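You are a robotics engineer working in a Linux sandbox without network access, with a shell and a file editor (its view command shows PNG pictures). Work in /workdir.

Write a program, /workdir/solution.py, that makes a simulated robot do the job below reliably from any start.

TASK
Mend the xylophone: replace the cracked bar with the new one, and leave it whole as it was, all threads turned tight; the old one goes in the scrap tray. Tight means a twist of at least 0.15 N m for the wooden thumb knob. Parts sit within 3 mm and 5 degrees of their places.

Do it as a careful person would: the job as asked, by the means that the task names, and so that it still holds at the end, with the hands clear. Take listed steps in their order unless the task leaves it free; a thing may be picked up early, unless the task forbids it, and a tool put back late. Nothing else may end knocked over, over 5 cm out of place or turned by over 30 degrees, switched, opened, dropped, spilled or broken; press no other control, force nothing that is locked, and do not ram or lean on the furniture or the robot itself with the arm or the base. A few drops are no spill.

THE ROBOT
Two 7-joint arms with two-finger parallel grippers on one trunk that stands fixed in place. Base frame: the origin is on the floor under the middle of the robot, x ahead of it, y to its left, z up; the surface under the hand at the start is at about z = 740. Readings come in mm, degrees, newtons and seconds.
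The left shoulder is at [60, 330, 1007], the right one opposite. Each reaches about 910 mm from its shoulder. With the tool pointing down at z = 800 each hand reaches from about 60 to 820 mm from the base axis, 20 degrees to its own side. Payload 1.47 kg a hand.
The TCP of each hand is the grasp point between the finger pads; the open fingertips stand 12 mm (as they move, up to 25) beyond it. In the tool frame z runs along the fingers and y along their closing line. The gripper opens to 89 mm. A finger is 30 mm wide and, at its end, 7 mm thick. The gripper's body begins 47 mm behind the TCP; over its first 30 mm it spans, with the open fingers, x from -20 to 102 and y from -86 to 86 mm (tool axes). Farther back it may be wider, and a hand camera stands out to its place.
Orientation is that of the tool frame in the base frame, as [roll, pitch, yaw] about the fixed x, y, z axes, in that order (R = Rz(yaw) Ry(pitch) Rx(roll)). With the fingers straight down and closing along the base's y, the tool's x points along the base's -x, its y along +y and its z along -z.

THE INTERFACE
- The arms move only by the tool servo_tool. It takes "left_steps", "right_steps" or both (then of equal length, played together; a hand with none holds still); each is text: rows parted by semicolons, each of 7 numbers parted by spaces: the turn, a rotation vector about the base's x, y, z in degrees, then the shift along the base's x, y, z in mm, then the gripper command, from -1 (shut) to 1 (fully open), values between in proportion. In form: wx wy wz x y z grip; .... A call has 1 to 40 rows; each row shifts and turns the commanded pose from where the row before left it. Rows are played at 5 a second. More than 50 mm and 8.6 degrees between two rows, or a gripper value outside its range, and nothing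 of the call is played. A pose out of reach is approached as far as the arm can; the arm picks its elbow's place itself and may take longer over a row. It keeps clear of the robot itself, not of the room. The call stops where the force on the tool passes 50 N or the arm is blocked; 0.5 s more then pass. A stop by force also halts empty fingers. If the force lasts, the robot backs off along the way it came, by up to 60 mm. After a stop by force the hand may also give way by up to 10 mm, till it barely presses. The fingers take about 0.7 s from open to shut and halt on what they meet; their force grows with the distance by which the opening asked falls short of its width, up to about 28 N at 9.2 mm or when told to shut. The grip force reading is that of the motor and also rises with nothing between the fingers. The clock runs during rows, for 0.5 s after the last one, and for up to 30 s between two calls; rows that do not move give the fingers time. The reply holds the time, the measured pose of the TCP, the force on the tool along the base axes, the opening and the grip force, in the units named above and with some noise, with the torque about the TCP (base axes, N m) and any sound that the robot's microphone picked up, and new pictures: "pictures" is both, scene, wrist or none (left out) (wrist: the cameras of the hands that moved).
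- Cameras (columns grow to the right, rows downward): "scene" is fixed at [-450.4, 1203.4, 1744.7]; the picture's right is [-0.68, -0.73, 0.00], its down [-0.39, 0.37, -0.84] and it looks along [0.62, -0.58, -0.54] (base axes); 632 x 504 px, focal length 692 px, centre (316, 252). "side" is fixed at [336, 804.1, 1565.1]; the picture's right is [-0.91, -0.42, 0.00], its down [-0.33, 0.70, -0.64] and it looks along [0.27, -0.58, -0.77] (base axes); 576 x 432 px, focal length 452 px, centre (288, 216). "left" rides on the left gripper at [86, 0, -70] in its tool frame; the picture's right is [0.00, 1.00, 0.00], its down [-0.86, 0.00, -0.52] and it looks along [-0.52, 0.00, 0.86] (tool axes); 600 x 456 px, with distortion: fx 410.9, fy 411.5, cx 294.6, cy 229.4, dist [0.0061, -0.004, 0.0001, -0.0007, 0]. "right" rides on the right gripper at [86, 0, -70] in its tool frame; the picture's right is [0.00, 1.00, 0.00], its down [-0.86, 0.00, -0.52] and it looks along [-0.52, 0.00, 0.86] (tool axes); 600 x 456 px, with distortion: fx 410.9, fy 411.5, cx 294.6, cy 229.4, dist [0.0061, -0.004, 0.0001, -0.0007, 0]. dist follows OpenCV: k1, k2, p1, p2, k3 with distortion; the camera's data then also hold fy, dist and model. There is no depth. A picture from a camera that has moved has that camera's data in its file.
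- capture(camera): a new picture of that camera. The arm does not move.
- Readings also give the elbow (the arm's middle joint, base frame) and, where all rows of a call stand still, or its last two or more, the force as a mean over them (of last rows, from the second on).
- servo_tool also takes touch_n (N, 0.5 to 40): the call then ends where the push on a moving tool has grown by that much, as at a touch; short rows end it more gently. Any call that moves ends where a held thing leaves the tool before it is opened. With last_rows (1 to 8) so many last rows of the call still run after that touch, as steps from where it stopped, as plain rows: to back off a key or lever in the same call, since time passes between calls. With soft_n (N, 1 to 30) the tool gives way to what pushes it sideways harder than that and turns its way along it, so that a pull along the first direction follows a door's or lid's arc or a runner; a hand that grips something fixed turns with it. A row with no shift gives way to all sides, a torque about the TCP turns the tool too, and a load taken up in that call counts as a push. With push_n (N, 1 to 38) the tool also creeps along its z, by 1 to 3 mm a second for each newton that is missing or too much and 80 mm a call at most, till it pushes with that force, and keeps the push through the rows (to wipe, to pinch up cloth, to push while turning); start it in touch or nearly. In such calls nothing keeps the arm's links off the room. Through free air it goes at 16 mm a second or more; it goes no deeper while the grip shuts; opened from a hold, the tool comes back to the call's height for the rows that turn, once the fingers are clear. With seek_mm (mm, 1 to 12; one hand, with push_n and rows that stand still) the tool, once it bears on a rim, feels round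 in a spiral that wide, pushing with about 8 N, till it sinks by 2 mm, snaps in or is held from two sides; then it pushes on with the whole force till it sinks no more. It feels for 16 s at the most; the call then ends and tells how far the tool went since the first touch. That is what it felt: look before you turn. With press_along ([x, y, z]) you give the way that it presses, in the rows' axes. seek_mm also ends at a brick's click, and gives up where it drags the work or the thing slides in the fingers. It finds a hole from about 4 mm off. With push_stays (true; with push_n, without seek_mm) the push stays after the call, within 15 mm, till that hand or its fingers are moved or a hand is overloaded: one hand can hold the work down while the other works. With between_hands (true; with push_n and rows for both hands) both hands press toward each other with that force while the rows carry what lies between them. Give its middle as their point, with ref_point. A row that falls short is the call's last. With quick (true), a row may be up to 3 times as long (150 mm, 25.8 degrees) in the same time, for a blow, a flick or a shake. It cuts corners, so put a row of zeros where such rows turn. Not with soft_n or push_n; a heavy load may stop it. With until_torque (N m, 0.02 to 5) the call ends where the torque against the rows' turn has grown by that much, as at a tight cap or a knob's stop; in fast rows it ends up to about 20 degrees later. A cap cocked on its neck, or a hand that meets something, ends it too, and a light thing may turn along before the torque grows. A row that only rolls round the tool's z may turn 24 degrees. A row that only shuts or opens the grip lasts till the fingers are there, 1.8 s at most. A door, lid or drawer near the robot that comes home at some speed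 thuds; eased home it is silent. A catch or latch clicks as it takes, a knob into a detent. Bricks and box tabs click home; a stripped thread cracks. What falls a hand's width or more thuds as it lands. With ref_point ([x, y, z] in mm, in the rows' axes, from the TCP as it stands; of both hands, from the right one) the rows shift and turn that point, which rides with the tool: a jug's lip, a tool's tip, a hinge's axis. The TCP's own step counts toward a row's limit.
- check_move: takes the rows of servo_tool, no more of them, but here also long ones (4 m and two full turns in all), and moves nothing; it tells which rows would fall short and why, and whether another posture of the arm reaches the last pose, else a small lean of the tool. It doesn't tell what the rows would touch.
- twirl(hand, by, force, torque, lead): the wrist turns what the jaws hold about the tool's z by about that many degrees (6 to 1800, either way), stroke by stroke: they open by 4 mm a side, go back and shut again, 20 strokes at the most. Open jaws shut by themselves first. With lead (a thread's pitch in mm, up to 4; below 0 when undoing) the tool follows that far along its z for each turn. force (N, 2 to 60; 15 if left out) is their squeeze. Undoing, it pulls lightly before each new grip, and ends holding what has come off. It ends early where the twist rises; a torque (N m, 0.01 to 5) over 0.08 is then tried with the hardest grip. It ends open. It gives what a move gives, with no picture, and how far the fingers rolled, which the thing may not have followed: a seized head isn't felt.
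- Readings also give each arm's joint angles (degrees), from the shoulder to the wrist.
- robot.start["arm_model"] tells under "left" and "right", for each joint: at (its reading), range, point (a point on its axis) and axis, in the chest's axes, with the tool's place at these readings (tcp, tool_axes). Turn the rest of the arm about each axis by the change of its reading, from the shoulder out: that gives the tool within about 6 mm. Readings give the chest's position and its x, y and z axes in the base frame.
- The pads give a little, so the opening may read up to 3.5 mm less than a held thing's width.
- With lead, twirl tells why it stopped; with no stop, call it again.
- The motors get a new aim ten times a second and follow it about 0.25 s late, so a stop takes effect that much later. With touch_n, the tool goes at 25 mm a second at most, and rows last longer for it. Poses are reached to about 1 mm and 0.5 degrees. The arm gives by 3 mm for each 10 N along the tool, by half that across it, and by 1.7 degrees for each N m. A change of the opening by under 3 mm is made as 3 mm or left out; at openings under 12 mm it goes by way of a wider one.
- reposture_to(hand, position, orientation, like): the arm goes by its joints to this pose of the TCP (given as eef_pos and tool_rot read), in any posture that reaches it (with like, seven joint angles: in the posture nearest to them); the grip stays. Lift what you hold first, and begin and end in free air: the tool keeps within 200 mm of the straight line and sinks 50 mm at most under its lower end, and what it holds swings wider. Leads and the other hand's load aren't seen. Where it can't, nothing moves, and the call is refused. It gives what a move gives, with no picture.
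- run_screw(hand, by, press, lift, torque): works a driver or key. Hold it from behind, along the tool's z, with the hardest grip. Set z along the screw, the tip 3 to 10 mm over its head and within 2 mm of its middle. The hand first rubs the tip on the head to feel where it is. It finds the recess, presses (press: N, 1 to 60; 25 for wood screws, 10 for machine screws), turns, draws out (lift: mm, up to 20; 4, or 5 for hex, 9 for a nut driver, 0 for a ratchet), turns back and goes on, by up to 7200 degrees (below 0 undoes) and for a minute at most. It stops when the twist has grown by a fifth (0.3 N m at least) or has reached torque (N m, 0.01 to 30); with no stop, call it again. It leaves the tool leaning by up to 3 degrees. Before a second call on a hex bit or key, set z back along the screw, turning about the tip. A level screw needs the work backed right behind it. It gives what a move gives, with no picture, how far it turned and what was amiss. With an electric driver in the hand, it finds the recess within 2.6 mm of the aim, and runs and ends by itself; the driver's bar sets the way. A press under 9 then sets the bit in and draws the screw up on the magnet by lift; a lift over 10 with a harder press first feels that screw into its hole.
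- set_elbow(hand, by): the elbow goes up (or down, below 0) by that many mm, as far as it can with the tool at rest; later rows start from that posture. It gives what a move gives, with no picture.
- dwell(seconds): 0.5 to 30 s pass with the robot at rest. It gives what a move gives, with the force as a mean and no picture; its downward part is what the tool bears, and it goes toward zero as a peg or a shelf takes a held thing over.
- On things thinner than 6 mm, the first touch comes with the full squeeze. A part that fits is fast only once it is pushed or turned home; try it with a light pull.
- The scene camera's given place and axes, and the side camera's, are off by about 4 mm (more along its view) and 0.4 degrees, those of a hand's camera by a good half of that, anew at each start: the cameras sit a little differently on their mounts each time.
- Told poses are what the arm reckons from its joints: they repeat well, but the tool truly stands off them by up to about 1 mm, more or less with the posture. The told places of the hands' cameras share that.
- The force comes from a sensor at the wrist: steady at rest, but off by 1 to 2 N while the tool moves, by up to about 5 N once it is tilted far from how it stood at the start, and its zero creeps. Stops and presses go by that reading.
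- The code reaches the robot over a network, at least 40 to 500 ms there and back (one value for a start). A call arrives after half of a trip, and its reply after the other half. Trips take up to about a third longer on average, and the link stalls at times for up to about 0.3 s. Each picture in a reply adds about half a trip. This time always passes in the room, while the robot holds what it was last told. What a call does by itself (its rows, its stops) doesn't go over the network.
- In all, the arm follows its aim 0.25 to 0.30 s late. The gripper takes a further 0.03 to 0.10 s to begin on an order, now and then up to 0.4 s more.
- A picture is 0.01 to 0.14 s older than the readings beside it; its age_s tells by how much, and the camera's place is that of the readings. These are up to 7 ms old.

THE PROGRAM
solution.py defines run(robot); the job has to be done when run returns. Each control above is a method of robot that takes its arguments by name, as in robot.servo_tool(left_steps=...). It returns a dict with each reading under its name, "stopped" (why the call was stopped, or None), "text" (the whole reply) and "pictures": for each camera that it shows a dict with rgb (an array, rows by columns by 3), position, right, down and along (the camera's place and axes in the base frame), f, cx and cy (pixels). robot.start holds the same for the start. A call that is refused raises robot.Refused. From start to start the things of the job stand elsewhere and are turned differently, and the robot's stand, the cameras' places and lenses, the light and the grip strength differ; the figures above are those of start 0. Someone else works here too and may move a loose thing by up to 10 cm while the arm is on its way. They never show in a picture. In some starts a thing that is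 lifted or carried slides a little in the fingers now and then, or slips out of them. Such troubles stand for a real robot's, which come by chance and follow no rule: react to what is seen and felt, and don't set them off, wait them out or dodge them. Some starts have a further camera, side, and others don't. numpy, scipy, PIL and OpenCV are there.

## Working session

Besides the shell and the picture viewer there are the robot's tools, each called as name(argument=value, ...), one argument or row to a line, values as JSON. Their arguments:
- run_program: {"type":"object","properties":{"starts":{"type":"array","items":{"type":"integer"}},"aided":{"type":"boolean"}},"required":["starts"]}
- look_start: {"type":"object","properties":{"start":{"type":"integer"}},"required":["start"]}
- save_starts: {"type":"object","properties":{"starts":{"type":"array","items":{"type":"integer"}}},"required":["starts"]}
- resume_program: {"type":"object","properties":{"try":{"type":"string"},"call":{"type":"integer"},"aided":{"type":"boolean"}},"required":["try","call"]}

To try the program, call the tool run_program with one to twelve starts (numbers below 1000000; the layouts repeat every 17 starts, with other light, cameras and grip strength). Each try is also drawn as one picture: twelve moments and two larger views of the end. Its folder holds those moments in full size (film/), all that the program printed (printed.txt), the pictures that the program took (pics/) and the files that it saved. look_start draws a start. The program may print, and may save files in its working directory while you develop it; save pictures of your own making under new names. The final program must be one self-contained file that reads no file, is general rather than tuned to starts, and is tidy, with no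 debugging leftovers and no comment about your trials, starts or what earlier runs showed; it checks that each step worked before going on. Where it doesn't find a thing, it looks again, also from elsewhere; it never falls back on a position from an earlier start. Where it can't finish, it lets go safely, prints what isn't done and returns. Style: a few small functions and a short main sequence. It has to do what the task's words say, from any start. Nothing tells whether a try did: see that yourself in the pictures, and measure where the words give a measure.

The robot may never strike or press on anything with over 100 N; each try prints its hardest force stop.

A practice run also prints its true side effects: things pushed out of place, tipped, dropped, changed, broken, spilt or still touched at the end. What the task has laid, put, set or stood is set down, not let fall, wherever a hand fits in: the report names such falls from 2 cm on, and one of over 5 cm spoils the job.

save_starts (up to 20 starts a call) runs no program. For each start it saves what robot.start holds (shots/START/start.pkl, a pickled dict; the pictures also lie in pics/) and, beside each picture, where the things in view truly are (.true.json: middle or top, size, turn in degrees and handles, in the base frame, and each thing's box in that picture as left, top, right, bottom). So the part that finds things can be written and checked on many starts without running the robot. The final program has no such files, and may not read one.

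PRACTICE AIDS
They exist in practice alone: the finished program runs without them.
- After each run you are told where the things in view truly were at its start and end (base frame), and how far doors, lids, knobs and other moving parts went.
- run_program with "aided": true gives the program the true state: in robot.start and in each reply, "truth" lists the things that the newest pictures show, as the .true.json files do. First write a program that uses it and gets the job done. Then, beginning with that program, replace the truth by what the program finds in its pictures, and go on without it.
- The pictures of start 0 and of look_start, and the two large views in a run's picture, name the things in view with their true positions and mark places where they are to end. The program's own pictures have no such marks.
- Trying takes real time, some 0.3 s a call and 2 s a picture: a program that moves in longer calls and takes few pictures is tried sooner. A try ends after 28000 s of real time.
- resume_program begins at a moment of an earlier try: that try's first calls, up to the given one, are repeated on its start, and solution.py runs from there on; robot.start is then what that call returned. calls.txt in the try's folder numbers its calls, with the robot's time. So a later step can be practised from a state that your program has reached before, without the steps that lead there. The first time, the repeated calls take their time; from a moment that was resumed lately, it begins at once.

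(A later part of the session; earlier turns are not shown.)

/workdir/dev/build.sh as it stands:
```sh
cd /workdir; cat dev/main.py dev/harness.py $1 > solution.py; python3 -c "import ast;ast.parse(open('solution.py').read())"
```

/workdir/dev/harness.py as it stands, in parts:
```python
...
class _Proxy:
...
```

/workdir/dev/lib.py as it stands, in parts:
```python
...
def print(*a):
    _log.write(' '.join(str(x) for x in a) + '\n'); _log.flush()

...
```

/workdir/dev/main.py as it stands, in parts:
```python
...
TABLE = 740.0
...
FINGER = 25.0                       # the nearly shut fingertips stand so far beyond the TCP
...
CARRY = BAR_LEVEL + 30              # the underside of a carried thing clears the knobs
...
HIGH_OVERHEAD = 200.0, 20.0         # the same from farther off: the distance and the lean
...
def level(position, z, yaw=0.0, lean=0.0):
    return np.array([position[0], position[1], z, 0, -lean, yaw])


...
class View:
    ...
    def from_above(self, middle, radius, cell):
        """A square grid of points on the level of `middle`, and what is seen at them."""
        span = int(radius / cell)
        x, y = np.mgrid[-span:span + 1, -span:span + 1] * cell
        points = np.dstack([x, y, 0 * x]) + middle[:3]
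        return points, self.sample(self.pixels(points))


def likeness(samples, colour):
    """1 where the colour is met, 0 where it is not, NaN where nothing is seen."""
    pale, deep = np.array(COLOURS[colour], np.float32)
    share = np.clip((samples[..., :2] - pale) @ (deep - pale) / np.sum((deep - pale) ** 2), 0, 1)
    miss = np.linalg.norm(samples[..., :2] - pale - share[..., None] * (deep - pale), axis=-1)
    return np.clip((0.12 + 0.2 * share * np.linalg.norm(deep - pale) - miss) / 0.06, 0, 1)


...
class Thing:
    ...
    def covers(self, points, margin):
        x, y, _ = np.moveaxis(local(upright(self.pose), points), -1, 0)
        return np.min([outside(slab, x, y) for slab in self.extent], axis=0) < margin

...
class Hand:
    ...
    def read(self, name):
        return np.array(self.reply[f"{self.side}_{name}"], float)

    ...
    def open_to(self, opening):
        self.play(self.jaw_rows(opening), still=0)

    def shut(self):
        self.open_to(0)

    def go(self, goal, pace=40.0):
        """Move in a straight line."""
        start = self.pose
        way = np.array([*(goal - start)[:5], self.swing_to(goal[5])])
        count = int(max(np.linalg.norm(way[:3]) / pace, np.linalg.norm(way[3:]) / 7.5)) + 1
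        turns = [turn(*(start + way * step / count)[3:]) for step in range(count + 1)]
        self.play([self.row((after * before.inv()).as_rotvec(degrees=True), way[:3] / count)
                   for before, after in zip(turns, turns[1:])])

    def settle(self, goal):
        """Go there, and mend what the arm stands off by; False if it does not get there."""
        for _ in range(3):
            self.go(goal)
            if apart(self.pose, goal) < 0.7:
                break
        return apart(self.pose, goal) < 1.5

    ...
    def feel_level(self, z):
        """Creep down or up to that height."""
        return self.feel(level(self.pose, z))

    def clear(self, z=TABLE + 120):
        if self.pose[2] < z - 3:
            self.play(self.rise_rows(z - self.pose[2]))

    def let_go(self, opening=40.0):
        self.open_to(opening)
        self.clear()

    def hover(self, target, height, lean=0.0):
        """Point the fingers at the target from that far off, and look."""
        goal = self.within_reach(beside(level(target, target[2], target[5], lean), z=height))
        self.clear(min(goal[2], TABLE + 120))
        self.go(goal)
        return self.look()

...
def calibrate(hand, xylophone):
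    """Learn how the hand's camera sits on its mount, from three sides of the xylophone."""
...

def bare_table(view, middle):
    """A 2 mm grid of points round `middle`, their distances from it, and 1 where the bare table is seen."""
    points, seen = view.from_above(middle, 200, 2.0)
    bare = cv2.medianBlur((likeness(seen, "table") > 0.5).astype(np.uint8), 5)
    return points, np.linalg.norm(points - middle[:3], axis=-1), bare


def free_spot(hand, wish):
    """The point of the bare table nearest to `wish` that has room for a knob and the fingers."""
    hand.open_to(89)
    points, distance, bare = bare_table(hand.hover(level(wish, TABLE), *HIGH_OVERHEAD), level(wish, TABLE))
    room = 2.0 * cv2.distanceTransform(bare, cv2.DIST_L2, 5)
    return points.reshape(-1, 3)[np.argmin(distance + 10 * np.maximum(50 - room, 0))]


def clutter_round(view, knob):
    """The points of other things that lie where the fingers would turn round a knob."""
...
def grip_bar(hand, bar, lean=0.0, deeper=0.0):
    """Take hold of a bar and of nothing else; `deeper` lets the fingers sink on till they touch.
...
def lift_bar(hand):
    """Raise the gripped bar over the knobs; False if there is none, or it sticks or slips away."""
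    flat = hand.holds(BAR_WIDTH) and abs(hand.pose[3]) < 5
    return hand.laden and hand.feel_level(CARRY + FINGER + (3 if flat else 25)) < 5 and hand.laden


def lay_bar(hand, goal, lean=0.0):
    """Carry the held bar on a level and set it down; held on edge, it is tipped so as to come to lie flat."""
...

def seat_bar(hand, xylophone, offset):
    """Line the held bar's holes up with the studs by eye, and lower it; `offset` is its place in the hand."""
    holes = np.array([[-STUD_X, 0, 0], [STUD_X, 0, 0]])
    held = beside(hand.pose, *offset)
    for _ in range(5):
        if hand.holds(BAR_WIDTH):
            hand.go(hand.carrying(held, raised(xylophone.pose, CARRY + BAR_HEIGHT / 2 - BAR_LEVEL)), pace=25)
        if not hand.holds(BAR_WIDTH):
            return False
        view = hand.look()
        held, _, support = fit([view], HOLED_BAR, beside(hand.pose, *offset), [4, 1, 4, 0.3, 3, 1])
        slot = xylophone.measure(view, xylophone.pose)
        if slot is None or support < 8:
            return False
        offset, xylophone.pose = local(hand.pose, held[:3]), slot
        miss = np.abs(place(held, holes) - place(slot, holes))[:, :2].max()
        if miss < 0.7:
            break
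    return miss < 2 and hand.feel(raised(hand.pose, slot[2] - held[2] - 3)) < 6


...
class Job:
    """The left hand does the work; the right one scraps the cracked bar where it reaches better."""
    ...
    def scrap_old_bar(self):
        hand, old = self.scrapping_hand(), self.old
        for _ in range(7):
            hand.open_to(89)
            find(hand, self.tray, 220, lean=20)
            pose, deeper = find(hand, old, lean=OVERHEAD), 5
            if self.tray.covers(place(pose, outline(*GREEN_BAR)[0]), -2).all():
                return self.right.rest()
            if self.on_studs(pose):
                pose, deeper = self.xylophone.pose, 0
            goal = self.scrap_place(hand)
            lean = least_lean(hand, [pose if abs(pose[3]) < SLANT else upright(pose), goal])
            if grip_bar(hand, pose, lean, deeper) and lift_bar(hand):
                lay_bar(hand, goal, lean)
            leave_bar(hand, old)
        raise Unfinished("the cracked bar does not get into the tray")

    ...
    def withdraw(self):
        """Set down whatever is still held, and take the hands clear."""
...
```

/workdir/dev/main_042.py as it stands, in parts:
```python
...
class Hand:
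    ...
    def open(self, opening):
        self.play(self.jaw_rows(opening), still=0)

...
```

View /tmp/m.png

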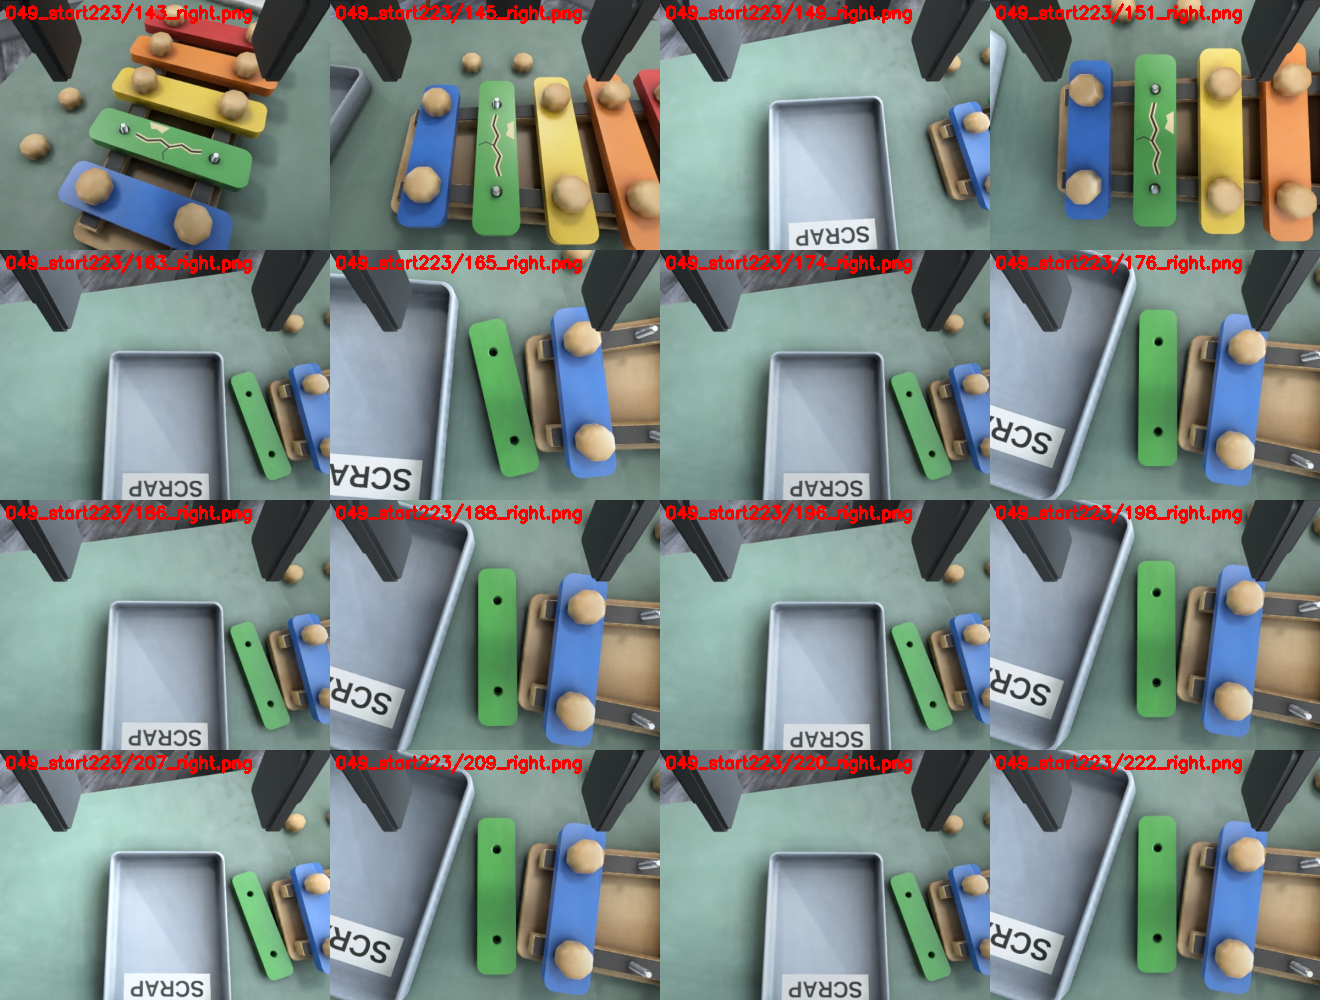

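```bash
cd /workdir; cat dev/harness.py; cat dev/e_drop.py; cat dev/lg.sh; sed -n 1,60p dev/sumry.py
```

```text
# ================= development harness (not part of the final program) =================
import pickle as _pk, functools as _ft, traceback as _tb
_log = open('log.txt', 'w')
_depth = [0]; _n = [0]
np.set_printoptions(precision=1, suppress=True, linewidth=200)
def _w(*a):
    _log.write(' ' * _depth[0] + ' '.join(str(x) for x in a) + '\n'); _log.flush()
def _short(v):
    if isinstance(v, Hand): return v.side
    if isinstance(v, Thing): return v.name
    if isinstance(v, View): return 'pic%d' % getattr(v, 'n', -1)
    if isinstance(v, Slab): return v.colour
    if isinstance(v, (list, tuple)): return '(' + ', '.join(_short(x) for x in v) + ')'
    if isinstance(v, (float, np.floating)): return '%.2f' % v
    if callable(v) or isinstance(v, (range, _Proxy, Job)): return '_'
    return ' '.join(str(v).split())[:90]
def _trace(f, enter=True):
    @_ft.wraps(f)
    def g(*a, **k):
        if enter: _w('>', f.__name__, _short(a), k or '')
        _depth[0] += 1
        try: r = f(*a, **k)
        finally: _depth[0] -= 1
        _w('<', f.__name__, '' if enter else _short(a[:2]), '=', _short(r))
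        return r
    return g
class _Proxy:
    def __init__(s, r): s._r = r; s.start = r.start; s.Refused = r.Refused
    def __getattr__(s, name):
        def call(**k):
            _n[0] += 1
            try: r = getattr(s._r, name)(**k)
            except s.Refused as e: _w('REFUSED', name, e); raise
            if name == 'capture':
                T = [(t['name'][:6], [int(c) for c in t['centre']], int(t['yaw']), t['tilt']) for t in r.get('truth') or []
                     if 'xylo' in t['name'] or 'new' in t['name'] or 'crack' in t['name'] or ('knob' in t['name'] and (t['centre'][2] != 790 or t['tilt']))]
                _w('#%d' % _n[0], 'capture', k['camera'], T or '')
            else:
                h = 'right' if 'right_steps' in k or k.get('hand') == 'right' else 'left'
                rows = np.array([[float(x) for x in q.split()] for q in k[h + '_steps'].split(';')]) if name == 'servo_tool' else np.zeros((1, 7))
                _w('#%d' % _n[0], r['time'], name[:5], h[0], len(rows), 'd', *rows[:, [3, 4, 5, 2]].sum(0).round(1), '| p', *r[h + '_eef_pos'], 'r', *r[h + '_tool_rot'], 'J', *[int(r[h + '_joint angles'][j]) for j in (0, 1, 2, 6)],
                   'F', *r[h + '_ft_force'], 'T', r[h + '_torque'][2], 'op', r[h + '_opening'], ('STOP ' + r['stopped'][:110]) if r['stopped'] else '',
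                   *[l for l in r['text'].split('\n') if 'sound' in l.lower() or 'hear' in l.lower() or 'out of reach' in l])
            return r
        return call
_vi = View.__init__
def _vinit(s, *a, **k): _vi(s, *a, **k); s.n = _n[0]
View.__init__ = _vinit
for _name, _f in list(globals().items()):
    if callable(_f) and getattr(_f, '__module__', None) == __name__ and not isinstance(_f, type) and not _name.startswith('_'):
        if _name in ('match', 'fit', 'least_lean'): globals()[_name] = _trace(_f, False)
        elif _f.__code__.co_varnames[:1] in (('hand',), ('hands',)) and _name not in ('places_to_look', 'regrip', 'bears_pull'): globals()[_name] = _trace(_f)
for _name, _f in list(vars(Job).items()):
    if callable(_f) and _name[0] != '_' and _name not in ('scrap_place', 'on_studs'): setattr(Job, _name, _trace(_f))
_run = run
def run(robot):
    try: _run(_Proxy(robot))
    except Exception as e: _w(_tb.format_exc()); print('CRASH', repr(e))

# ---- development only: let the carried thing fall part way along its path
import zlib as _z
_run2 = run
def run(robot):
    rng = np.random.default_rng(_z.crc32(robot.start['pictures']['scene']['rgb'].tobytes()))
    plan = {'lay_bar': [rng.uniform(3, 30), rng.uniform(20, 60)], 'seat_bar': [rng.uniform(3, 50)]}
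    import sys
    play = Hand.play
    def dropping(self, rows, still=1, **limits):
        f = sys._getframe(1); who = f.f_back.f_code.co_name if f.f_code.co_name == 'go' else None
        if plan.get(who) and self.jaws == -1 and self.holds(BAR_WIDTH):
            far = plan[who].pop(0); step = np.array(rows[0], float); step[:6] *= far / 3 / np.linalg.norm(step[3:6])
            rows = [list(step) for _ in range(3)] + [[0] * 6 + [-1], [0] * 6 + [44 / 44.5 - 1]]
            play(self, rows, still=0); _w('DROP', who, round(far), self.pose)
            self.open(44); self.reply[self.side + '_opening'] = 0.0; self.jaws = -1
            return False
        return play(self, rows, still, **limits)
    Hand.play = dropping
    Job.put_on_knob = lambda *a: None
    _run2(robot)
# compact log view: lg.sh run from to [width]
sed -n "$2,$3p" runs/$1/log.txt | sed -E 's/ r [-0-9.]+ [-0-9.]+ / r /; s/servo ([lr])/\1/; s/STOP stopped in row ([0-9]+) \((left|right) hand\): (.{28}).*/STOP \1 \3/; s/^ +//; s/ d 0.0 0.0 / d /; s/\[\(.*//' | cut -c1-${4:-150}
# compact summary of runs: false steps, odd stops, sounds, true jumps of things
import sys,re,glob,ast,numpy as np
for run in sorted(sum((glob.glob('runs/'+a) for a in sys.argv[1:]),[]),key=lambda r:int(r.split('start')[1])):
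    L=open(run+'/log.txt').read().split('\n'); out=[]; call=0; jm=0; pos={}
    for i,l in enumerate(L):
        m=re.match(r'\s*#(\d+)',l)
        if m: call=int(m[1])
        m=re.search(r' J (-?\d+) ',l)
        if m and 'servo l' in l and call>4: jm=max(jm,abs(int(m[1])))
        m=re.match(r'\s*< (\w+)  = False',l)
        if m and m[1]!='on_studs': out.append(f'{m[1]}=F@{call}')
        if 'STOP' in l and 'changed by as much' not in l and 'torque grew' not in l: out.append(f'@{call} '+re.sub(r'stopped in row \d+ \(\w+ hand\): ','',l[l.index('STOP'):])[:60])
        if re.search('sound|hear',l): out.append(f'@{call} '+l[re.search('sound|hear',l).start():][:40])
        if 'out of reach' in l: out.append(f'reach@{call}')
        if 'REFUSED' in l or 'Traceback' in l: out.append(f'@{call} '+l.strip()[:80])
        if 'capture s' in l: out.append(f'search@{call}')
        if ' repos ' in l and call>6: out.append(f'repos{l.split()[3]}@{call}')
        if '> slide (' in l: out.append(f'slide@{call}')
    print(run[5:],'J1max',jm,'|',' '.join(out[:14]),'...' if len(out)>14 else '')
```

```bash
cd /workdir; cat > dev/e_223.py <<'EOF'

def run(robot):
    robot = _Proxy(robot); job = Job(robot); h = job.right
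    h.jaws = 40 / 44.5 - 1
    job.xylophone.pose = np.array([606, -46, 776, 0, 0, 0.])
    job.tray.pose = np.array([600, -285, 752, 0, 0, 0.])
    job.new.pose = np.array([602, 309, 758, 0, 0, 0.])
    calibrate(h, job.xylophone)
    job.old.pose = np.array([600, -150, 765, 0, 0, 0.])
    for t in (job.old, job.tray): t.far_limit = 731
    job.scrapping_hand = lambda: h
    try:
        job.scrap_old_bar(); print('scrapped')
    except Unfinished as e:
        print(e)
    job.withdraw()
EOF
sed -i 's/for _ in range(7):\n            hand.open_to(89)//' dev/main.py; cmp dev/main.py dev/main_043.py; sh dev/build.sh dev/e_223.py
```

```text
(no output)
```

resume_program(
  try="049_start223",
  call=127,
)

```text
start 223: the program ran to its end; ended at 446 s after 84 calls; force stops 0; side effects: none; picture: runs/050_start223/film.png
truly, at the start (base frame, mm): toy xylophone middle [605.0, 7.0, 765.0], turned -90.0 degrees; red bar middle [605.0, 115.0, 776.0], turned -90.0 degrees; orange bar middle [605.0, 61.0, 776.0], turned -90.0 degrees; yellow bar middle [605.0, 7.0, 776.0], turned -90.0 degrees; new bar middle [602.0, 309.0, 758.0], turned -101.0 degrees; blue bar middle [605.0, -101.0, 776.0], turned -90.0 degrees; wooden thumb knob middle [555.0, 115.0, 790.0], turned -90.0 degrees; wooden thumb knob middle [655.0, 115.0, 790.0], turned -90.0 degrees; wooden thumb knob middle [559.0, 61.0, 790.0], turned -90.0 degrees; wooden thumb knob middle [652.0, 61.0, 790.0], turned -90.0 degrees; wooden thumb knob middle [562.0, 7.0, 790.0], turned -90.0 degrees; wooden thumb knob middle [649.0, 7.0, 790.0], turned -90.0 degrees; wooden thumb knob middle [565.0, -47.0, 790.0], turned -90.0 degrees; wooden thumb knob middle [646.0, -47.0, 790.0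], turned -90.0 degrees; wooden thumb knob middle [568.0, -101.0, 790.0], turned -90.0 degrees; wooden thumb knob middle [643.0, -101.0, 790.0], turned -90.0 degrees
truly, at the end (base frame, mm): toy xylophone middle [606.0, 8.0, 765.0], turned -90.0 degrees; red bar middle [606.0, 116.0, 776.0], turned -90.0 degrees; orange bar middle [606.0, 62.0, 776.0], turned -90.0 degrees; yellow bar middle [606.0, 8.0, 776.0], turned -90.0 degrees; new bar middle [602.0, 309.0, 758.0], turned -101.0 degrees; blue bar middle [606.0, -100.0, 776.0], turned -90.0 degrees; wooden thumb knob middle [556.0, 115.0, 790.0], turned -90.0 degrees; wooden thumb knob middle [655.0, 116.0, 790.0], turned -90.0 degrees; wooden thumb knob middle [559.0, 61.0, 790.0], turned -90.0 degrees; wooden thumb knob middle [652.0, 62.0, 790.0], turned -90.0 degrees; wooden thumb knob middle [562.0, 8.0, 790.0], turned -90.0 degrees; wooden thumb knob middle [649.0, 8.0, 790.0], turned -90.0 degrees; wooden thumb knob middle [476.0, -79.0, 748.0], turned 50.0 degrees; wooden thumb knob middle [476.0, -14.0, 748.0], turned 52.0 degrees; wooden thumb knob middle [569.0, -100.0, 790.0], turned -90.0 degrees; wooden thumb knob middle [643.0, -100.0, 790.0], turned -90.0 degrees
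the cracked bar does not get into the tray
```

```bash
cd /workdir; cp dev/main_043.py solution.py; sh dev/lg.sh 050_start223 20 90 170
```

```text
> find (right, scrap tray, 220) {'lean': 20}
#12 341.8 r 8 d -81.2 -239.2 72.3 -0.2 | p 524.7 -284.8 958.2 r 0.2 J 5 -12 1 8 F 0.0 -0.6 0.2 T 0.04 op 88.8 
#13 capture right 
< match (pic13, scrap tray) = ([ 591.6 -285. 752. 0. 0. -12. ], 0.70)
< fit ((pic13), (grey)) = ([ 597. -284.5 754.4 0. -0. -9.2], [ 0.4 1.3 -1.4 0.1 0.1 0. ], 72.00)
< find  = [ 597. -284.5 754.4 0. -0. -9.2]
> find (right, cracked bar) {'lean': 27.0}
#14 344.3 r 6 d 29.9 134.8 -104.1 -0.2 | p 554.9 -149.8 853.8 r -0.3 J 10 9 7 57 F 0.0 -0.7 0.2 T 0.07 op 88.8 
#15 capture right 
< match (pic15, cracked bar) = ([ 606.6 -167.7 765. 0. 0. 6. ], 0.45)
< fit ((pic15), (green)) = ([ 605.9 -161.4 745.7 -0.1 0.4 8.5], [ 0.4 1.3 -1.4 0.1 0.1 0. ], 36.00)
< find  = [ 605.9 -161.4 745.7 -0.1 0.4 8.5]
< least_lean (right, ([ 605.9 -161.4 745.7 -0.1 0.4 8.5], [ 597. -284.5 750. 0. -0. -9.2])) = 0
> grip_bar (right, [ 605.9 -161.4 745.7 -0.1 0.4 8.5], 0, 5) 
#16 346.3 r 1 d 0.0 0.0 | p 554.7 -150.0 853.9 r 0.0 J 11 9 7 58 F -0.4 -0.4 -0.4 T 0.04 op 40.3 
#17 348.0 r 5 d 51.6 -11.3 -57.7 8.5 | p 606.2 -160.8 796.3 r 8.4 J 0 33 19 17 F -0.1 -0.6 0.3 T 0.01 op 40.3 
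#18 350.8 r 15 d -0.2 -0.6 -35.1 0.0 | p 606.6 -161.2 778.2 r 8.3 J 0 35 18 18 F -0.2 -0.9 0.6 T 0.01 op 40.3 STOP 11 the force on the tool change
< grip_bar  = False
> leave_bar (right, cracked bar) 
#19 351.6 r 1 d 0.0 0.0 | p 606.7 -161.1 778.2 r 8.3 J 0 35 18 18 F -0.2 -0.5 0.4 T 0.0 op 40.3 
#20 353.3 r 5 d 81.8 0.0 | p 606.2 -161.1 859.3 r 8.3 J 0 27 20 16 F -0.2 -0.2 0.1 T 0.0 op 40.3 
< leave_bar  = None
#21 354.6 r 1 d 0.0 0.0 | p 606.2 -161.1 859.3 r 8.3 J 0 27 20 16 F -0.2 -0.3 0.1 T 0.0 op 88.8 
> find (right, scrap tray, 220) {'lean': 20}
#22 356.5 r 6 d -83.5 -111.4 101.9 -17.5 | p 522.8 -272.7 961.4 r -9.1 J -8 -12 17 21 F -0.1 -0.2 -0.1 T 0.01 op 88.8 
#23 capture right 
< match (pic23, scrap tray) = ([ 591.4 -284.5 752. 0. 0. -12. ], 0.68)
< fit ((pic23), (grey)) = ([ 597. -284.6 754.4 -0. -0. -9.2], [ 0.4 1.3 -1.4 0.1 0.1 0. ], 72.00)
< find  = [ 597. -284.6 754.4 -0. -0. -9.2]
> find (right, cracked bar) {'lean': 27.0}
#24 358.7 r 5 d 38.9 104.9 -107.3 17.5 | p 561.9 -167.6 854.3 r 8.1 J -3 10 18 41 F -0.6 -0.5 0.0 T 0.05 op 88.8 
#25 capture right 
< match (pic25, cracked bar) = ([ 604.4 -154.6 765. 0. 0. 6. ], 0.45)
< fit ((pic25), (green)) = ([ 604.5 -161.7 746.4 -0. -3.7 8.3], [ 0.4 1.3 -1.4 0.1 0.1 0. ], 35.75)
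< find  = [ 604.5 -161.7 746.4 -0. -3.7 8.3]
< least_lean (right, ([ 604.5 -161.7 746.4 -0. -3.7 8.3], [ 597. -284.6 750. 0. -0. -9.2])) = 0
> grip_bar (right, [ 604.5 -161.7 746.4 -0. -3.7 8.3], 0, 5) 
#26 360.6 r 1 d 0.0 0.0 | p 561.9 -168.1 854.6 r 8.0 J -3 10 18 41 F -0.6 -0.4 0.1 T 0.05 op 40.3 
#27 362.3 r 5 d 39.4 5.9 -57.8 0.3 | p 601.2 -162.2 796.2 r 8.3 J -5 31 25 22 F -0.3 -0.6 -0.1 T 0.0 op 40.3 
#28 364.9 r 14 d 2.3 0.3 -34.3 0.0 | p 602.5 -162.3 778.4 r 8.3 J -4 33 24 23 F -0.1 -0.7 0.4 T 0.0 op 40.3 STOP 10 the force on the tool change
< grip_bar  = False
> leave_bar (right, cracked bar) 
#29 365.8 r 1 d 0.0 0.0 | p 602.5 -162.2 778.5 r 8.3 J -4 33 24 23 F -0.2 -0.4 0.2 T 0.0 op 40.3 
#30 367.5 r 5 d 81.5 0.0 | p 602.6 -161.6 859.8 r 8.7 J -7 25 27 19 F -0.2 -0.4 0.1 T 0.0 op 40.3 
< leave_bar  = None
#31 368.8 r 1 d 0.0 0.0 | p 602.5 -161.7 860.0 r 8.7 J -7 25 27 19 F -0.1 -0.3 0.0 T 0.0 op 88.4 
> find (right, scrap tray, 220) {'lean': 20}
#32 370.7 r 6 d -79.8 -110.9 101.2 -17.9 | p 522.2 -272.8 961.3 r -9.1 J -15 -13 24 18 F 0.0 -0.1 -0.4 T 0.02 op 88.4 
#33 capture right 
< match (pic33, scrap tray) = ([ 591.4 -284.6 752. 0. 0. -12. ], 0.68)
< fit ((pic33), (grey)) = ([ 596.9 -284.6 754.5 0. -0. -9.2], [ 0.4 1.3 -1.4 0.1 0.1 0. ], 72.00)
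< find  = [ 596.9 -284.6 754.5 0. -0. -9.2]
> find (right, cracked bar) {'lean': 27.0}
#34 373.0 r 5 d 35.4 103.9 -107.2 17.4 | p 557.7 -168.5 853.4 r 8.3 J -10 10 25 45 F -0.9 -0.4 -0.1 T 0.03 op 88.4 
#35 capture right 
< match (pic35, cracked bar) = ([ 606.9 -153.4 765. 0. 0. 6. ], 0.45)
< fit ((pic35), (green)) = ([ 606.5 -161.7 746.1 0. 2.8 8.4], [ 0.4 1.3 -1.4 0.1 0.1 0. ], 36.00)
< find  = [ 606.5 -161.7 746.1 0. 2.8 8.4]
< least_lean (right, ([ 606.5 -161.7 746.1 0. 2.8 8.4], [ 596.9 -284.6 750. 0. -0. -9.2])) = 0
> grip_bar (right, [ 606.5 -161.7 746.1 0. 2.8 8.4], 0, 5) 
#36 375.1 r 1 d 0.0 0.0 | p 557.8 -169.0 853.8 r 8.3 J -10 10 25 45 F -0.8 -0.3 0.0 T 0.03 op 40.3 
#37 376.7 r 5 d 51.1 7.7 -57.3 0.2 | p 608.6 -160.5 796.5 r 8.2 J -9 38 31 23 F -0.2 -0.2 0.4 T -0.01 op 40.3 
#38 377.8 r 2 d 0.4 -0.8 0.0 0.2 | p 609.5 -161.7 796.8 r 8.2 J -9 38 31 23 F -0.3 -0.4 0.7 T -0.01 op 40.3 
#39 380.4 r 15 d -2.2 0.2 -35.3 0.0 | p 608.5 -162.4 778.7 r 8.2 J -9 40 31 24 F 0.0 -0.5 0.4 T -0.01 op 40.3 STOP 10 the force on the tool change
< grip_bar  = False
> leave_bar (right, cracked bar) 
#40 381.3 r 1 d 0.0 0.0 | p 608.6 -162.1 778.7 r 8.2 J -9 40 31 24 F 0.2 -0.3 0.3 T -0.02 op 40.3 
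#41 383.0 r 5 d 81.3 0.0 | p 607.8 -162.2 860.3 r 8.2 J -11 32 34 21 F -0.3 -0.5 0.1 T -0.02 op 40.3 
< leave_bar  = None
#42 384.3 r 1 d 0.0 0.0 | p 607.9 -162.1 860.1 r 8.2 J -11 32 34 21 F -0.5 -0.5 0.0 T -0.02 op 88.8 
> find (right, scrap tray, 220) {'lean': 20}
```

```bash
cd /workdir; python3 - <<'EOF'
s=open('dev/main.py').read()
s=s.replace('''    def go(self, goal, pace=40.0):
''','''    def go(self, goal, pace=40.0, **limits):
''').replace('''                   for before, after in zip(turns, turns[1:])])
''','''                   for before, after in zip(turns, turns[1:])], **limits)
''')
s=s.replace('''def bare_table(view, middle):
    """A 2 mm grid of points round `middle`, their distances from it, and 1 where the bare table is seen."""
    points, seen = view.from_above(middle, 200, 2.0)
    bare = cv2.medianBlur((likeness(seen, "table") > 0.5).astype(np.uint8), 5)
    return points, np.linalg.norm(points - middle[:3], axis=-1), bare


def free_spot(hand, wish):
    """The point of the bare table nearest to `wish` that has room for a knob and the fingers."""
    hand.open_to(89)
    points, distance, bare = bare_table(hand.hover(level(wish, TABLE), *HIGH_OVERHEAD), level(wish, TABLE))
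    room = 2.0 * cv2.distanceTransform(bare, cv2.DIST_L2, 5)
    return points.reshape(-1, 3)[np.argmin(distance + 10 * np.maximum(50 - room, 0))]
''','''def bare_table(view, middle):
    """A 2 mm grid of points round `middle`, their distances from it, and 1 where the bare table is seen."""
    points, seen = view.from_above(middle, 200, 2.0)
    bare = cv2.medianBlur((likeness(seen, "table") > 0.5).astype(np.uint8), 5)
    return points, np.linalg.norm(points - middle[:3], axis=-1), bare


def free_spot(hand, wish, radius=50.0, ignoring=None):
    """The point nearest to `wish` with bare table so far round it; one thing may be left out of account."""
    hand.open_to(89)
    points, distance, bare = bare_table(hand.hover(level(wish, TABLE), *HIGH_OVERHEAD), level(wish, TABLE))
    if ignoring:
        bare[ignoring.covers(points, 5)] = 1
    room = 2.0 * cv2.distanceTransform(bare, cv2.DIST_L2, 5)
    return points.reshape(-1, 3)[np.argmin(distance + 10 * np.maximum(radius - room, 0))]
''')
s=s.replace('''def seat_bar(hand''','''def drag_clear(hand, bar):
    """Press on a fallen bar that the fingers do not get round, and draw it over the table to where they have room."""
    pose = bar.pose
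    spot = free_spot(hand, pose, 36, ignoring=bar)
    hand.shut()
    if hand.settle(level(pose, CARRY + FINGER, pose[5])) and hand.feel_level(TABLE + FINGER) > 5:
        hand.go(level(spot, hand.pose[2], pose[5]), pace=4, push_n=6)
    hand.clear()


def seat_bar(hand''')
s=s.replace('''            if grip_bar(hand, pose, lean, deeper) and lift_bar(hand):
                lay_bar(hand, goal, lean)
''','''            if not grip_bar(hand, pose, lean, deeper):
                drag_clear(hand, old)
            elif lift_bar(hand):
                lay_bar(hand, goal, lean)
''')
open('dev/main.py','w').write(s)
EOF
sh dev/build.sh dev/e_223.py
```

```text
(no output)
```

resume_program(
  try="049_start223",
  call=127,
)

```text
start 223: the program ran to its end; ended at 435 s after 66 calls; force stops 0; side effects: none; picture: runs/051_start223/film.png
truly, at the start (base frame, mm): toy xylophone middle [605.0, 7.0, 765.0], turned -90.0 degrees; red bar middle [605.0, 115.0, 776.0], turned -90.0 degrees; orange bar middle [605.0, 61.0, 776.0], turned -90.0 degrees; yellow bar middle [605.0, 7.0, 776.0], turned -90.0 degrees; new bar middle [602.0, 309.0, 758.0], turned -101.0 degrees; blue bar middle [605.0, -101.0, 776.0], turned -90.0 degrees; wooden thumb knob middle [555.0, 115.0, 790.0], turned -90.0 degrees; wooden thumb knob middle [655.0, 115.0, 790.0], turned -90.0 degrees; wooden thumb knob middle [559.0, 61.0, 790.0], turned -90.0 degrees; wooden thumb knob middle [652.0, 61.0, 790.0], turned -90.0 degrees; wooden thumb knob middle [562.0, 7.0, 790.0], turned -90.0 degrees; wooden thumb knob middle [649.0, 7.0, 790.0], turned -90.0 degrees; wooden thumb knob middle [565.0, -47.0, 790.0], turned -90.0 degrees; wooden thumb knob middle [646.0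, -47.0, 790.0], turned -90.0 degrees; wooden thumb knob middle [568.0, -101.0, 790.0], turned -90.0 degrees; wooden thumb knob middle [643.0, -101.0, 790.0], turned -90.0 degrees
truly, at the end (base frame, mm): toy xylophone middle [605.0, 21.0, 765.0], turned -90.0 degrees; red bar middle [606.0, 129.0, 776.0], turned -90.0 degrees; orange bar middle [605.0, 75.0, 776.0], turned -90.0 degrees; yellow bar middle [605.0, 21.0, 776.0], turned -90.0 degrees; new bar middle [602.0, 309.0, 758.0], turned -101.0 degrees; blue bar middle [605.0, -87.0, 776.0], turned -90.0 degrees; wooden thumb knob middle [556.0, 129.0, 790.0], turned -90.0 degrees; wooden thumb knob middle [656.0, 129.0, 790.0], turned -90.0 degrees; wooden thumb knob middle [559.0, 75.0, 790.0], turned -90.0 degrees; wooden thumb knob middle [652.0, 75.0, 790.0], turned -90.0 degrees; wooden thumb knob middle [562.0, 21.0, 790.0], turned -90.0 degrees; wooden thumb knob middle [649.0, 21.0, 790.0], turned -90.0 degrees; wooden thumb knob middle [476.0, -79.0, 748.0], turned 50.0 degrees; wooden thumb knob middle [476.0, -14.0, 748.0], turned 52.0 degrees; wooden thumb knob middle [567.0, -87.0, 790.0], turned -90.0 degrees; wooden thumb knob middle [642.0, -87.0, 790.0], turned -90.0 degrees
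A part slipped out of the right hand.
scrapped
```

```bash
cd /workdir; cp dev/main_043.py solution.py; sh dev/lg.sh 051_start223 30 85 170 | grep -v 'capture\|match\|< fit'
```

```text
< find  = [ 605.7 -161.5 745.6 -0.1 0.2 8.4]
< least_lean (right, ([ 605.7 -161.5 745.6 -0.1 0.2 8.4], [ 596.9 -284.5 750. 0. -0. -9.2])) = 0
> grip_bar (right, [ 605.7 -161.5 745.6 -0.1 0.2 8.4], 0, 5) 
#16 346.0 r 1 d 0.0 0.0 | p 554.8 -149.3 853.6 r 0.1 J 10 10 8 58 F -0.1 -0.6 -0.1 T 0.05 op 40.3 
#17 347.7 r 5 d 51.1 -12.1 -57.5 8.3 | p 605.9 -161.2 796.4 r 8.3 J 0 33 19 18 F -0.2 -0.4 0.3 T -0.02 op 40.3 
#18 350.4 r 15 d -0.1 -0.3 -35.3 0.0 | p 606.0 -161.6 778.4 r 8.3 J 0 35 18 19 F -0.2 -0.6 0.7 T 0.02 op 40.3 STOP 10 the force on the tool change
< grip_bar  = False
> drag_clear (right, cracked bar) 
> free_spot (right, [ 605.7 -161.5 745.6 -0.1 0.2 8.4], 36) {'ignoring': <<run_path>.Bar object at 0x7f3e09a78550>}
#19 351.7 r 1 d 0.0 0.0 | p 606.0 -163.4 777.6 r 8.3 J 0 35 18 19 F -0.5 -3.0 -0.9 T 0.01 op 88.1 
#20 353.4 r 5 d 82.4 0.0 | p 605.9 -161.4 860.7 r 8.3 J 0 27 21 16 F -0.1 -0.4 0.4 T 0.01 op 88.8 
#21 355.7 r 4 d -68.6 -0.1 67.2 -8.3 | p 537.7 -160.7 927.6 r 0.3 J 0 -1 21 30 F -0.3 -0.5 0.2 T 0.03 op 88.8 
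< free_spot  = [ 605.7 -161.5 740. ]
#23 358.2 r 1 d 0.0 0.0 | p 537.2 -161.5 927.3 r 0.3 J 0 -1 21 30 F -0.5 -0.2 0.2 T 0.01 op 0.0 
#24 359.8 r 4 d 68.5 0.0 -96.3 8.1 | p 605.4 -161.4 831.3 r 8.4 J 0 29 20 17 F -0.2 -0.8 0.2 T -0.02 op 0.0 
#25 365.3 r 27 d -66.3 0.0 | p 605.8 -161.4 776.7 r 8.4 J 1 35 18 18 F -0.3 -0.2 0.5 T 0.0 op 0.0 STOP 24 the force on the tool change
#26 366.4 r 2 d -0.1 -0.1 0.0 0.0 | p 606.7 -161.0 776.3 r 8.4 J 1 35 18 18 F -2.4 -1.1 6.7 T -0.02 op 0.0 
#27 368.1 r 5 d 83.7 0.0 | p 605.2 -161.7 856.0 r 8.4 J 0 27 20 16 F -0.3 -0.3 0.2 T 0.0 op 0.0 
< drag_clear  = None
> leave_bar (right, cracked bar) 
#28 369.4 r 1 d 0.0 0.0 | p 605.2 -161.5 855.9 r 8.4 J 0 27 20 16 F -0.3 -0.2 0.2 T 0.0 op 40.0 
#29 370.5 r 2 d 4.1 0.0 | p 605.1 -161.7 860.3 r 8.4 J 0 26 20 16 F -0.1 -0.3 0.3 T 0.0 op 40.0 
< leave_bar  = None
#30 371.8 r 1 d 0.0 0.0 | p 605.2 -161.7 860.2 r 8.4 J 0 26 20 16 F -0.2 -0.4 0.3 T 0.0 op 88.8 
> find (right, scrap tray, 220) {'lean': 20}
#31 373.7 r 6 d -82.6 -110.8 100.9 -17.6 | p 522.9 -272.4 960.9 r -9.5 J -7 -12 16 21 F -0.2 -0.2 -0.2 T 0.02 op 88.8 
< find  = [ 596.8 -293.3 754.6 -0. 0. -9.6]
> find (right, cracked bar) {'lean': 27.0}
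#33 375.8 r 5 d 37.4 104.1 -106.8 17.9 | p 560.1 -168.1 853.9 r 8.7 J -2 9 17 39 F -0.3 -0.5 0.0 T 0.05 op 88.8 
< find  = [ 606.2 -161.3 745.5 0. -0.8 8.3]
< least_lean (right, ([ 606.2 -161.3 745.5 0. -0.8 8.3], [ 596.8 -293.3 750. 0. -0. -9.6])) = 0
> grip_bar (right, [ 606.2 -161.3 745.5 0. -0.8 8.3], 0, 5) 
#35 377.8 r 1 d 0.0 0.0 | p 560.1 -168.4 853.9 r 8.7 J -2 9 17 40 F -0.1 -0.4 -0.1 T 0.04 op 40.3 
#36 379.5 r 5 d 45.4 7.0 -57.9 -0.4 | p 605.6 -161.3 796.2 r 8.4 J -4 33 24 21 F -0.3 -0.4 0.0 T 0.0 op 40.3 
#37 383.3 r 15 d 0.4 -0.1 -35.2 0.0 | p 605.9 -161.6 764.5 r 8.3 J -3 37 22 22 F -0.4 -0.5 0.4 T -0.01 op 40.3 STOP 15 the force on the tool change
#38 384.4 r 1 d 0.0 0.0 | p 605.8 -161.3 765.1 r 8.3 J -3 37 22 22 F -0.1 -0.5 0.4 T -0.01 op 34.0 
< grip_bar  = True
> lift_bar (right) 
#39 388.1 r 28 d 68.9 0.0 | p 606.1 -162.0 803.7 r 8.4 J -4 32 24 20 F -0.6 -0.2 0.0 T 0.0 op 0.0 STOP 16 the held thing left the tool
< lift_bar  = False
> leave_bar (right, cracked bar) 
#40 389.3 r 1 d 0.0 0.0 | p 606.0 -161.9 803.3 r 8.4 J -4 32 24 20 F -0.4 -0.3 -0.1 T -0.01 op 40.0 
#41 390.9 r 4 d 56.7 0.0 | p 606.4 -161.7 860.4 r 8.3 J -5 27 26 18 F 0.2 -0.3 0.1 T -0.01 op 40.0 
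< leave_bar  = None
#42 392.2 r 1 d 0.0 0.0 | p 606.4 -161.6 860.2 r 8.3 J -5 27 26 18 F 0.2 -0.2 0.1 T -0.01 op 88.4 
> find (right, scrap tray, 220) {'lean': 20}
#43 394.1 r 6 d -83.8 -119.1 101.1 -17.9 | p 521.8 -281.5 961.6 r -9.5 J -15 -13 22 18 F -0.1 0.0 -0.2 T 0.01 op 88.4 
```

```bash
cd /workdir; python3 - <<'EOF'
s=open('dev/main.py').read()
s=s.replace('''    pose = bar.pose
    spot = free_spot(hand, pose, 36, ignoring=bar)
''','''    pose = bar.pose
    hand.let_go()
    spot = free_spot(hand, pose, 36, ignoring=bar)
''')
open('dev/main.py','w').write(s)
EOF
sh dev/build.sh dev/e_223.py
```

```text
(no output)
```

resume_program(
  try="049_start223",
  call=127,
)

```text
start 223: the program ran to its end; ended at 414 s after 54 calls; force stops 0; side effects: none; picture: runs/052_start223/film.png
truly, at the start (base frame, mm): toy xylophone middle [605.0, 7.0, 765.0], turned -90.0 degrees; red bar middle [605.0, 115.0, 776.0], turned -90.0 degrees; orange bar middle [605.0, 61.0, 776.0], turned -90.0 degrees; yellow bar middle [605.0, 7.0, 776.0], turned -90.0 degrees; new bar middle [602.0, 309.0, 758.0], turned -101.0 degrees; blue bar middle [605.0, -101.0, 776.0], turned -90.0 degrees; wooden thumb knob middle [555.0, 115.0, 790.0], turned -90.0 degrees; wooden thumb knob middle [655.0, 115.0, 790.0], turned -90.0 degrees; wooden thumb knob middle [559.0, 61.0, 790.0], turned -90.0 degrees; wooden thumb knob middle [652.0, 61.0, 790.0], turned -90.0 degrees; wooden thumb knob middle [562.0, 7.0, 790.0], turned -90.0 degrees; wooden thumb knob middle [649.0, 7.0, 790.0], turned -90.0 degrees; wooden thumb knob middle [565.0, -47.0, 790.0], turned -90.0 degrees; wooden thumb knob middle [646.0, -47.0, 790.0], turned -90.0 degrees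; wooden thumb knob middle [568.0, -101.0, 790.0], turned -90.0 degrees; wooden thumb knob middle [643.0, -101.0, 790.0], turned -90.0 degrees
truly, at the end (base frame, mm): toy xylophone middle [606.0, 8.0, 765.0], turned -90.0 degrees; red bar middle [606.0, 116.0, 776.0], turned -90.0 degrees; orange bar middle [606.0, 62.0, 776.0], turned -90.0 degrees; yellow bar middle [606.0, 8.0, 776.0], turned -90.0 degrees; new bar middle [602.0, 309.0, 758.0], turned -101.0 degrees; blue bar middle [606.0, -100.0, 776.0], turned -90.0 degrees; wooden thumb knob middle [556.0, 115.0, 790.0], turned -90.0 degrees; wooden thumb knob middle [655.0, 116.0, 790.0], turned -90.0 degrees; wooden thumb knob middle [559.0, 61.0, 790.0], turned -90.0 degrees; wooden thumb knob middle [652.0, 62.0, 790.0], turned -90.0 degrees; wooden thumb knob middle [562.0, 8.0, 790.0], turned -90.0 degrees; wooden thumb knob middle [649.0, 8.0, 790.0], turned -90.0 degrees; wooden thumb knob middle [476.0, -79.0, 748.0], turned 50.0 degrees; wooden thumb knob middle [476.0, -14.0, 748.0], turned 52.0 degrees; wooden thumb knob middle [569.0, -100.0, 790.0], turned -90.0 degrees; wooden thumb knob middle [643.0, -100.0, 790.0], turned -90.0 degrees
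scrapped
```

```bash
cd /workdir; cp dev/main_043.py solution.py; sh dev/lg.sh 052_start223 36 110 150 | grep -v 'capture\|match\|< fit\|leave_bar\|least_lean\|> find' | head -50
```

```text
#18 350.5 r 15 d -0.2 -0.3 -35.0 0.0 | p 606.8 -161.2 778.5 r 8.4 J 0 35 20 19 F -0.3 -1.1 1.0 T 0.0 op 40.3 STOP 10 the force on the tool change
< grip_bar  = False
> drag_clear (right, cracked bar) 
#19 351.4 r 1 d 0.0 0.0 | p 606.8 -161.0 778.6 r 8.4 J 0 35 20 19 F -0.4 -1.0 0.9 T 0.0 op 40.3 
#20 353.1 r 5 d 81.4 0.0 | p 606.9 -160.8 859.8 r 8.4 J -1 28 22 17 F -0.1 -0.5 -0.1 T 0.0 op 40.3 
> free_spot (right, [ 605.9 -161.2 745.8 -0. 0.7 8.4], 36) {'ignoring': <<run_path>.Bar object at 0x7fa45d714550>}
#21 354.4 r 1 d 0.0 0.0 | p 607.0 -160.9 859.9 r 8.4 J -1 28 22 17 F 0.0 -0.6 -0.1 T 0.0 op 88.8 
#22 355.9 r 4 d -69.5 -0.3 68.0 -8.3 | p 537.0 -161.7 928.1 r 0.2 J -2 -1 23 30 F -0.7 -0.3 0.3 T 0.02 op 88.8 
< free_spot  = [ 605.9 -175.2 740. ]
#24 357.6 r 1 d 0.0 0.0 | p 537.1 -161.7 928.3 r 0.2 J -2 -1 23 30 F -0.6 -0.3 0.1 T 0.02 op 0.0 
#25 359.3 r 4 d 68.8 0.5 -97.3 8.2 | p 606.1 -160.8 830.5 r 8.3 J -1 29 21 17 F -0.5 -0.6 0.3 T -0.01 op 0.0 
#26 364.9 r 27 d -65.5 0.0 | p 605.4 -160.9 776.4 r 8.3 J 0 35 19 19 F -0.5 -0.7 0.8 T -0.01 op 0.0 STOP 25 the force on the tool change
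#27 366.6 r 5 d 0.5 -14.3 0.0 0.1 | p 607.8 -173.5 776.4 r 8.2 J -1 34 19 18 F 0.4 1.2 5.3 T -0.02 op 0.0 
#28 368.3 r 5 d 83.6 0.0 | p 605.7 -175.3 855.7 r 8.7 J -2 26 21 15 F -0.3 -0.3 0.0 T -0.01 op 0.0 
< drag_clear  = None
#29 369.6 r 1 d 0.0 0.0 | p 605.7 -175.3 855.6 r 8.7 J -2 26 21 15 F -0.2 -0.2 -0.1 T -0.02 op 40.0 
#30 370.8 r 2 d 4.4 0.0 | p 606.1 -175.0 860.6 r 8.6 J -2 26 21 15 F 0.1 -0.3 0.3 T -0.01 op 40.0 
#31 372.2 r 1 d 0.0 0.0 | p 605.9 -174.8 860.0 r 8.7 J -2 26 21 15 F 0.1 -0.5 0.0 T -0.01 op 88.8 
#32 374.2 r 6 d -83.6 -97.9 101.0 -17.8 | p 522.7 -273.2 961.0 r -9.4 J -9 -12 17 20 F 0.0 -0.3 0.4 T 0.02 op 88.8 
< find  = [ 596.8 -284.5 754.6 0. 0. -9.2]
#34 376.6 r 5 d 38.1 91.0 -106.9 17.9 | p 560.8 -181.4 854.1 r 8.6 J -5 9 18 38 F -0.5 -0.3 -0.2 T 0.03 op 88.8 
< find  = [ 608.5 -174.2 746.3 -0. 3.6 9.2]
> grip_bar (right, [ 608.5 -174.2 746.3 -0. 3.6 9.2], 0, 5) 
#36 378.5 r 1 d 0.0 0.0 | p 560.7 -181.6 854.3 r 8.6 J -5 9 18 38 F -0.3 -0.4 -0.1 T 0.03 op 40.3 
#37 380.4 r 6 d 51.0 8.0 -57.6 0.6 | p 611.7 -173.8 797.0 r 9.3 J -5 36 25 17 F -0.2 -0.1 0.2 T -0.02 op 40.3 
#38 384.2 r 15 d -2.2 -0.2 -35.2 0.0 | p 610.1 -173.7 765.3 r 9.2 J -4 39 23 18 F -0.4 -0.6 0.4 T -0.01 op 40.3 STOP 15 the force on the tool change
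#39 385.3 r 1 d 0.0 0.0 | p 610.4 -173.7 765.9 r 9.2 J -4 39 23 18 F 0.3 -1.1 2.3 T 0.01 op 34.0 
#40 386.4 r 2 d 2.0 0.0 | p 610.0 -174.0 766.7 r 9.2 J -4 39 23 18 F 0.1 -0.1 -0.5 T -0.02 op 34.0 
< grip_bar  = True
> lift_bar (right) 
#41 392.6 r 27 d 67.3 0.0 | p 610.0 -174.1 834.4 r 9.2 J -6 32 25 16 F -0.2 -0.3 -0.1 T -0.01 op 34.0 
< lift_bar  = True
> lay_bar (right, [ 596.8 -284.5 750. 0. -0. -9.2], 0) 
#42 394.4 r 6 d -13.2 -110.4 0.0 -18.4 | p 597.0 -285.1 834.6 r -9.3 J -14 23 20 21 F 0.0 -0.3 0.0 T 0.0 op 34.0 
#43 400.6 r 29 d -72.1 0.0 | p 597.5 -284.2 772.3 r -9.1 J -12 30 18 23 F 0.1 -0.1 -0.7 T 0.0 op 34.0 STOP 27 the force on the tool change
< lay_bar  = None
#44 401.7 r 1 d 0.0 0.0 | p 597.5 -284.3 772.5 r -9.2 J -12 30 18 23 F 0.1 -0.2 -0.2 T -0.01 op 40.3 
#45 403.4 r 5 d 87.5 0.0 | p 596.7 -284.1 859.9 r -9.2 J -13 21 20 20 F -0.1 -0.2 -0.2 T -0.01 op 40.3 
#46 404.7 r 1 d 0.0 0.0 | p 596.9 -284.4 860.2 r -9.2 J -13 21 20 20 F -0.1 -0.3 0.1 T -0.01 op 88.8 
#47 406.4 r 5 d -74.4 12.0 101.1 -0.0 | p 522.6 -272.0 961.2 r -9.1 J -13 -13 22 19 F -0.2 -0.1 -0.7 T 0.02 op 88.8 
< find  = [ 597.1 -284.5 754.7 0. -0. -9.2]
#49 408.3 r 4 d 30.1 -5.0 -107.1 0.0 | p 552.9 -277.7 854.3 r -9.5 J -19 5 22 54 F -0.3 -0.3 -0.4 T 0.03 op 88.8 
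< find  = [ 595.8 -284. 749.7 0. -0.7 -9.4]
#51 410.0 r 2 d 5.7 0.0 | p 552.8 -277.6 860.1 r -9.5 J -20 4 23 51 F -0.1 0.1 -0.2 T 0.01 op 88.8 
#52 412.2 r 7 d -93.1 -152.4 139.9 -0.1 | p 460.0 -429.2 999.6 r -9.2 J -26 -12 11 -7 F -0.1 0.1 -0.1 T -0.02 op 88.8 
< scrap_old_bar  = None
> withdraw (_) 
#53 413.2 l 2 d -0.3 0.2 -0.3 0.0 | p 460.0 429.8 1000.3 r -0.1 J 14 -13 -26 -8 F 0.2 -0.3 0.3 T -0.02 op 88.8 
#54 414.4 r 2 d -0.3 -0.8 0.4 0.0 | p 460.0 -430.7 999.9 r -9.2 J -26 -12 11 -7 F 0.1 -0.3 0.0 T 0.0 op 88.8 
< withdraw  = None
```

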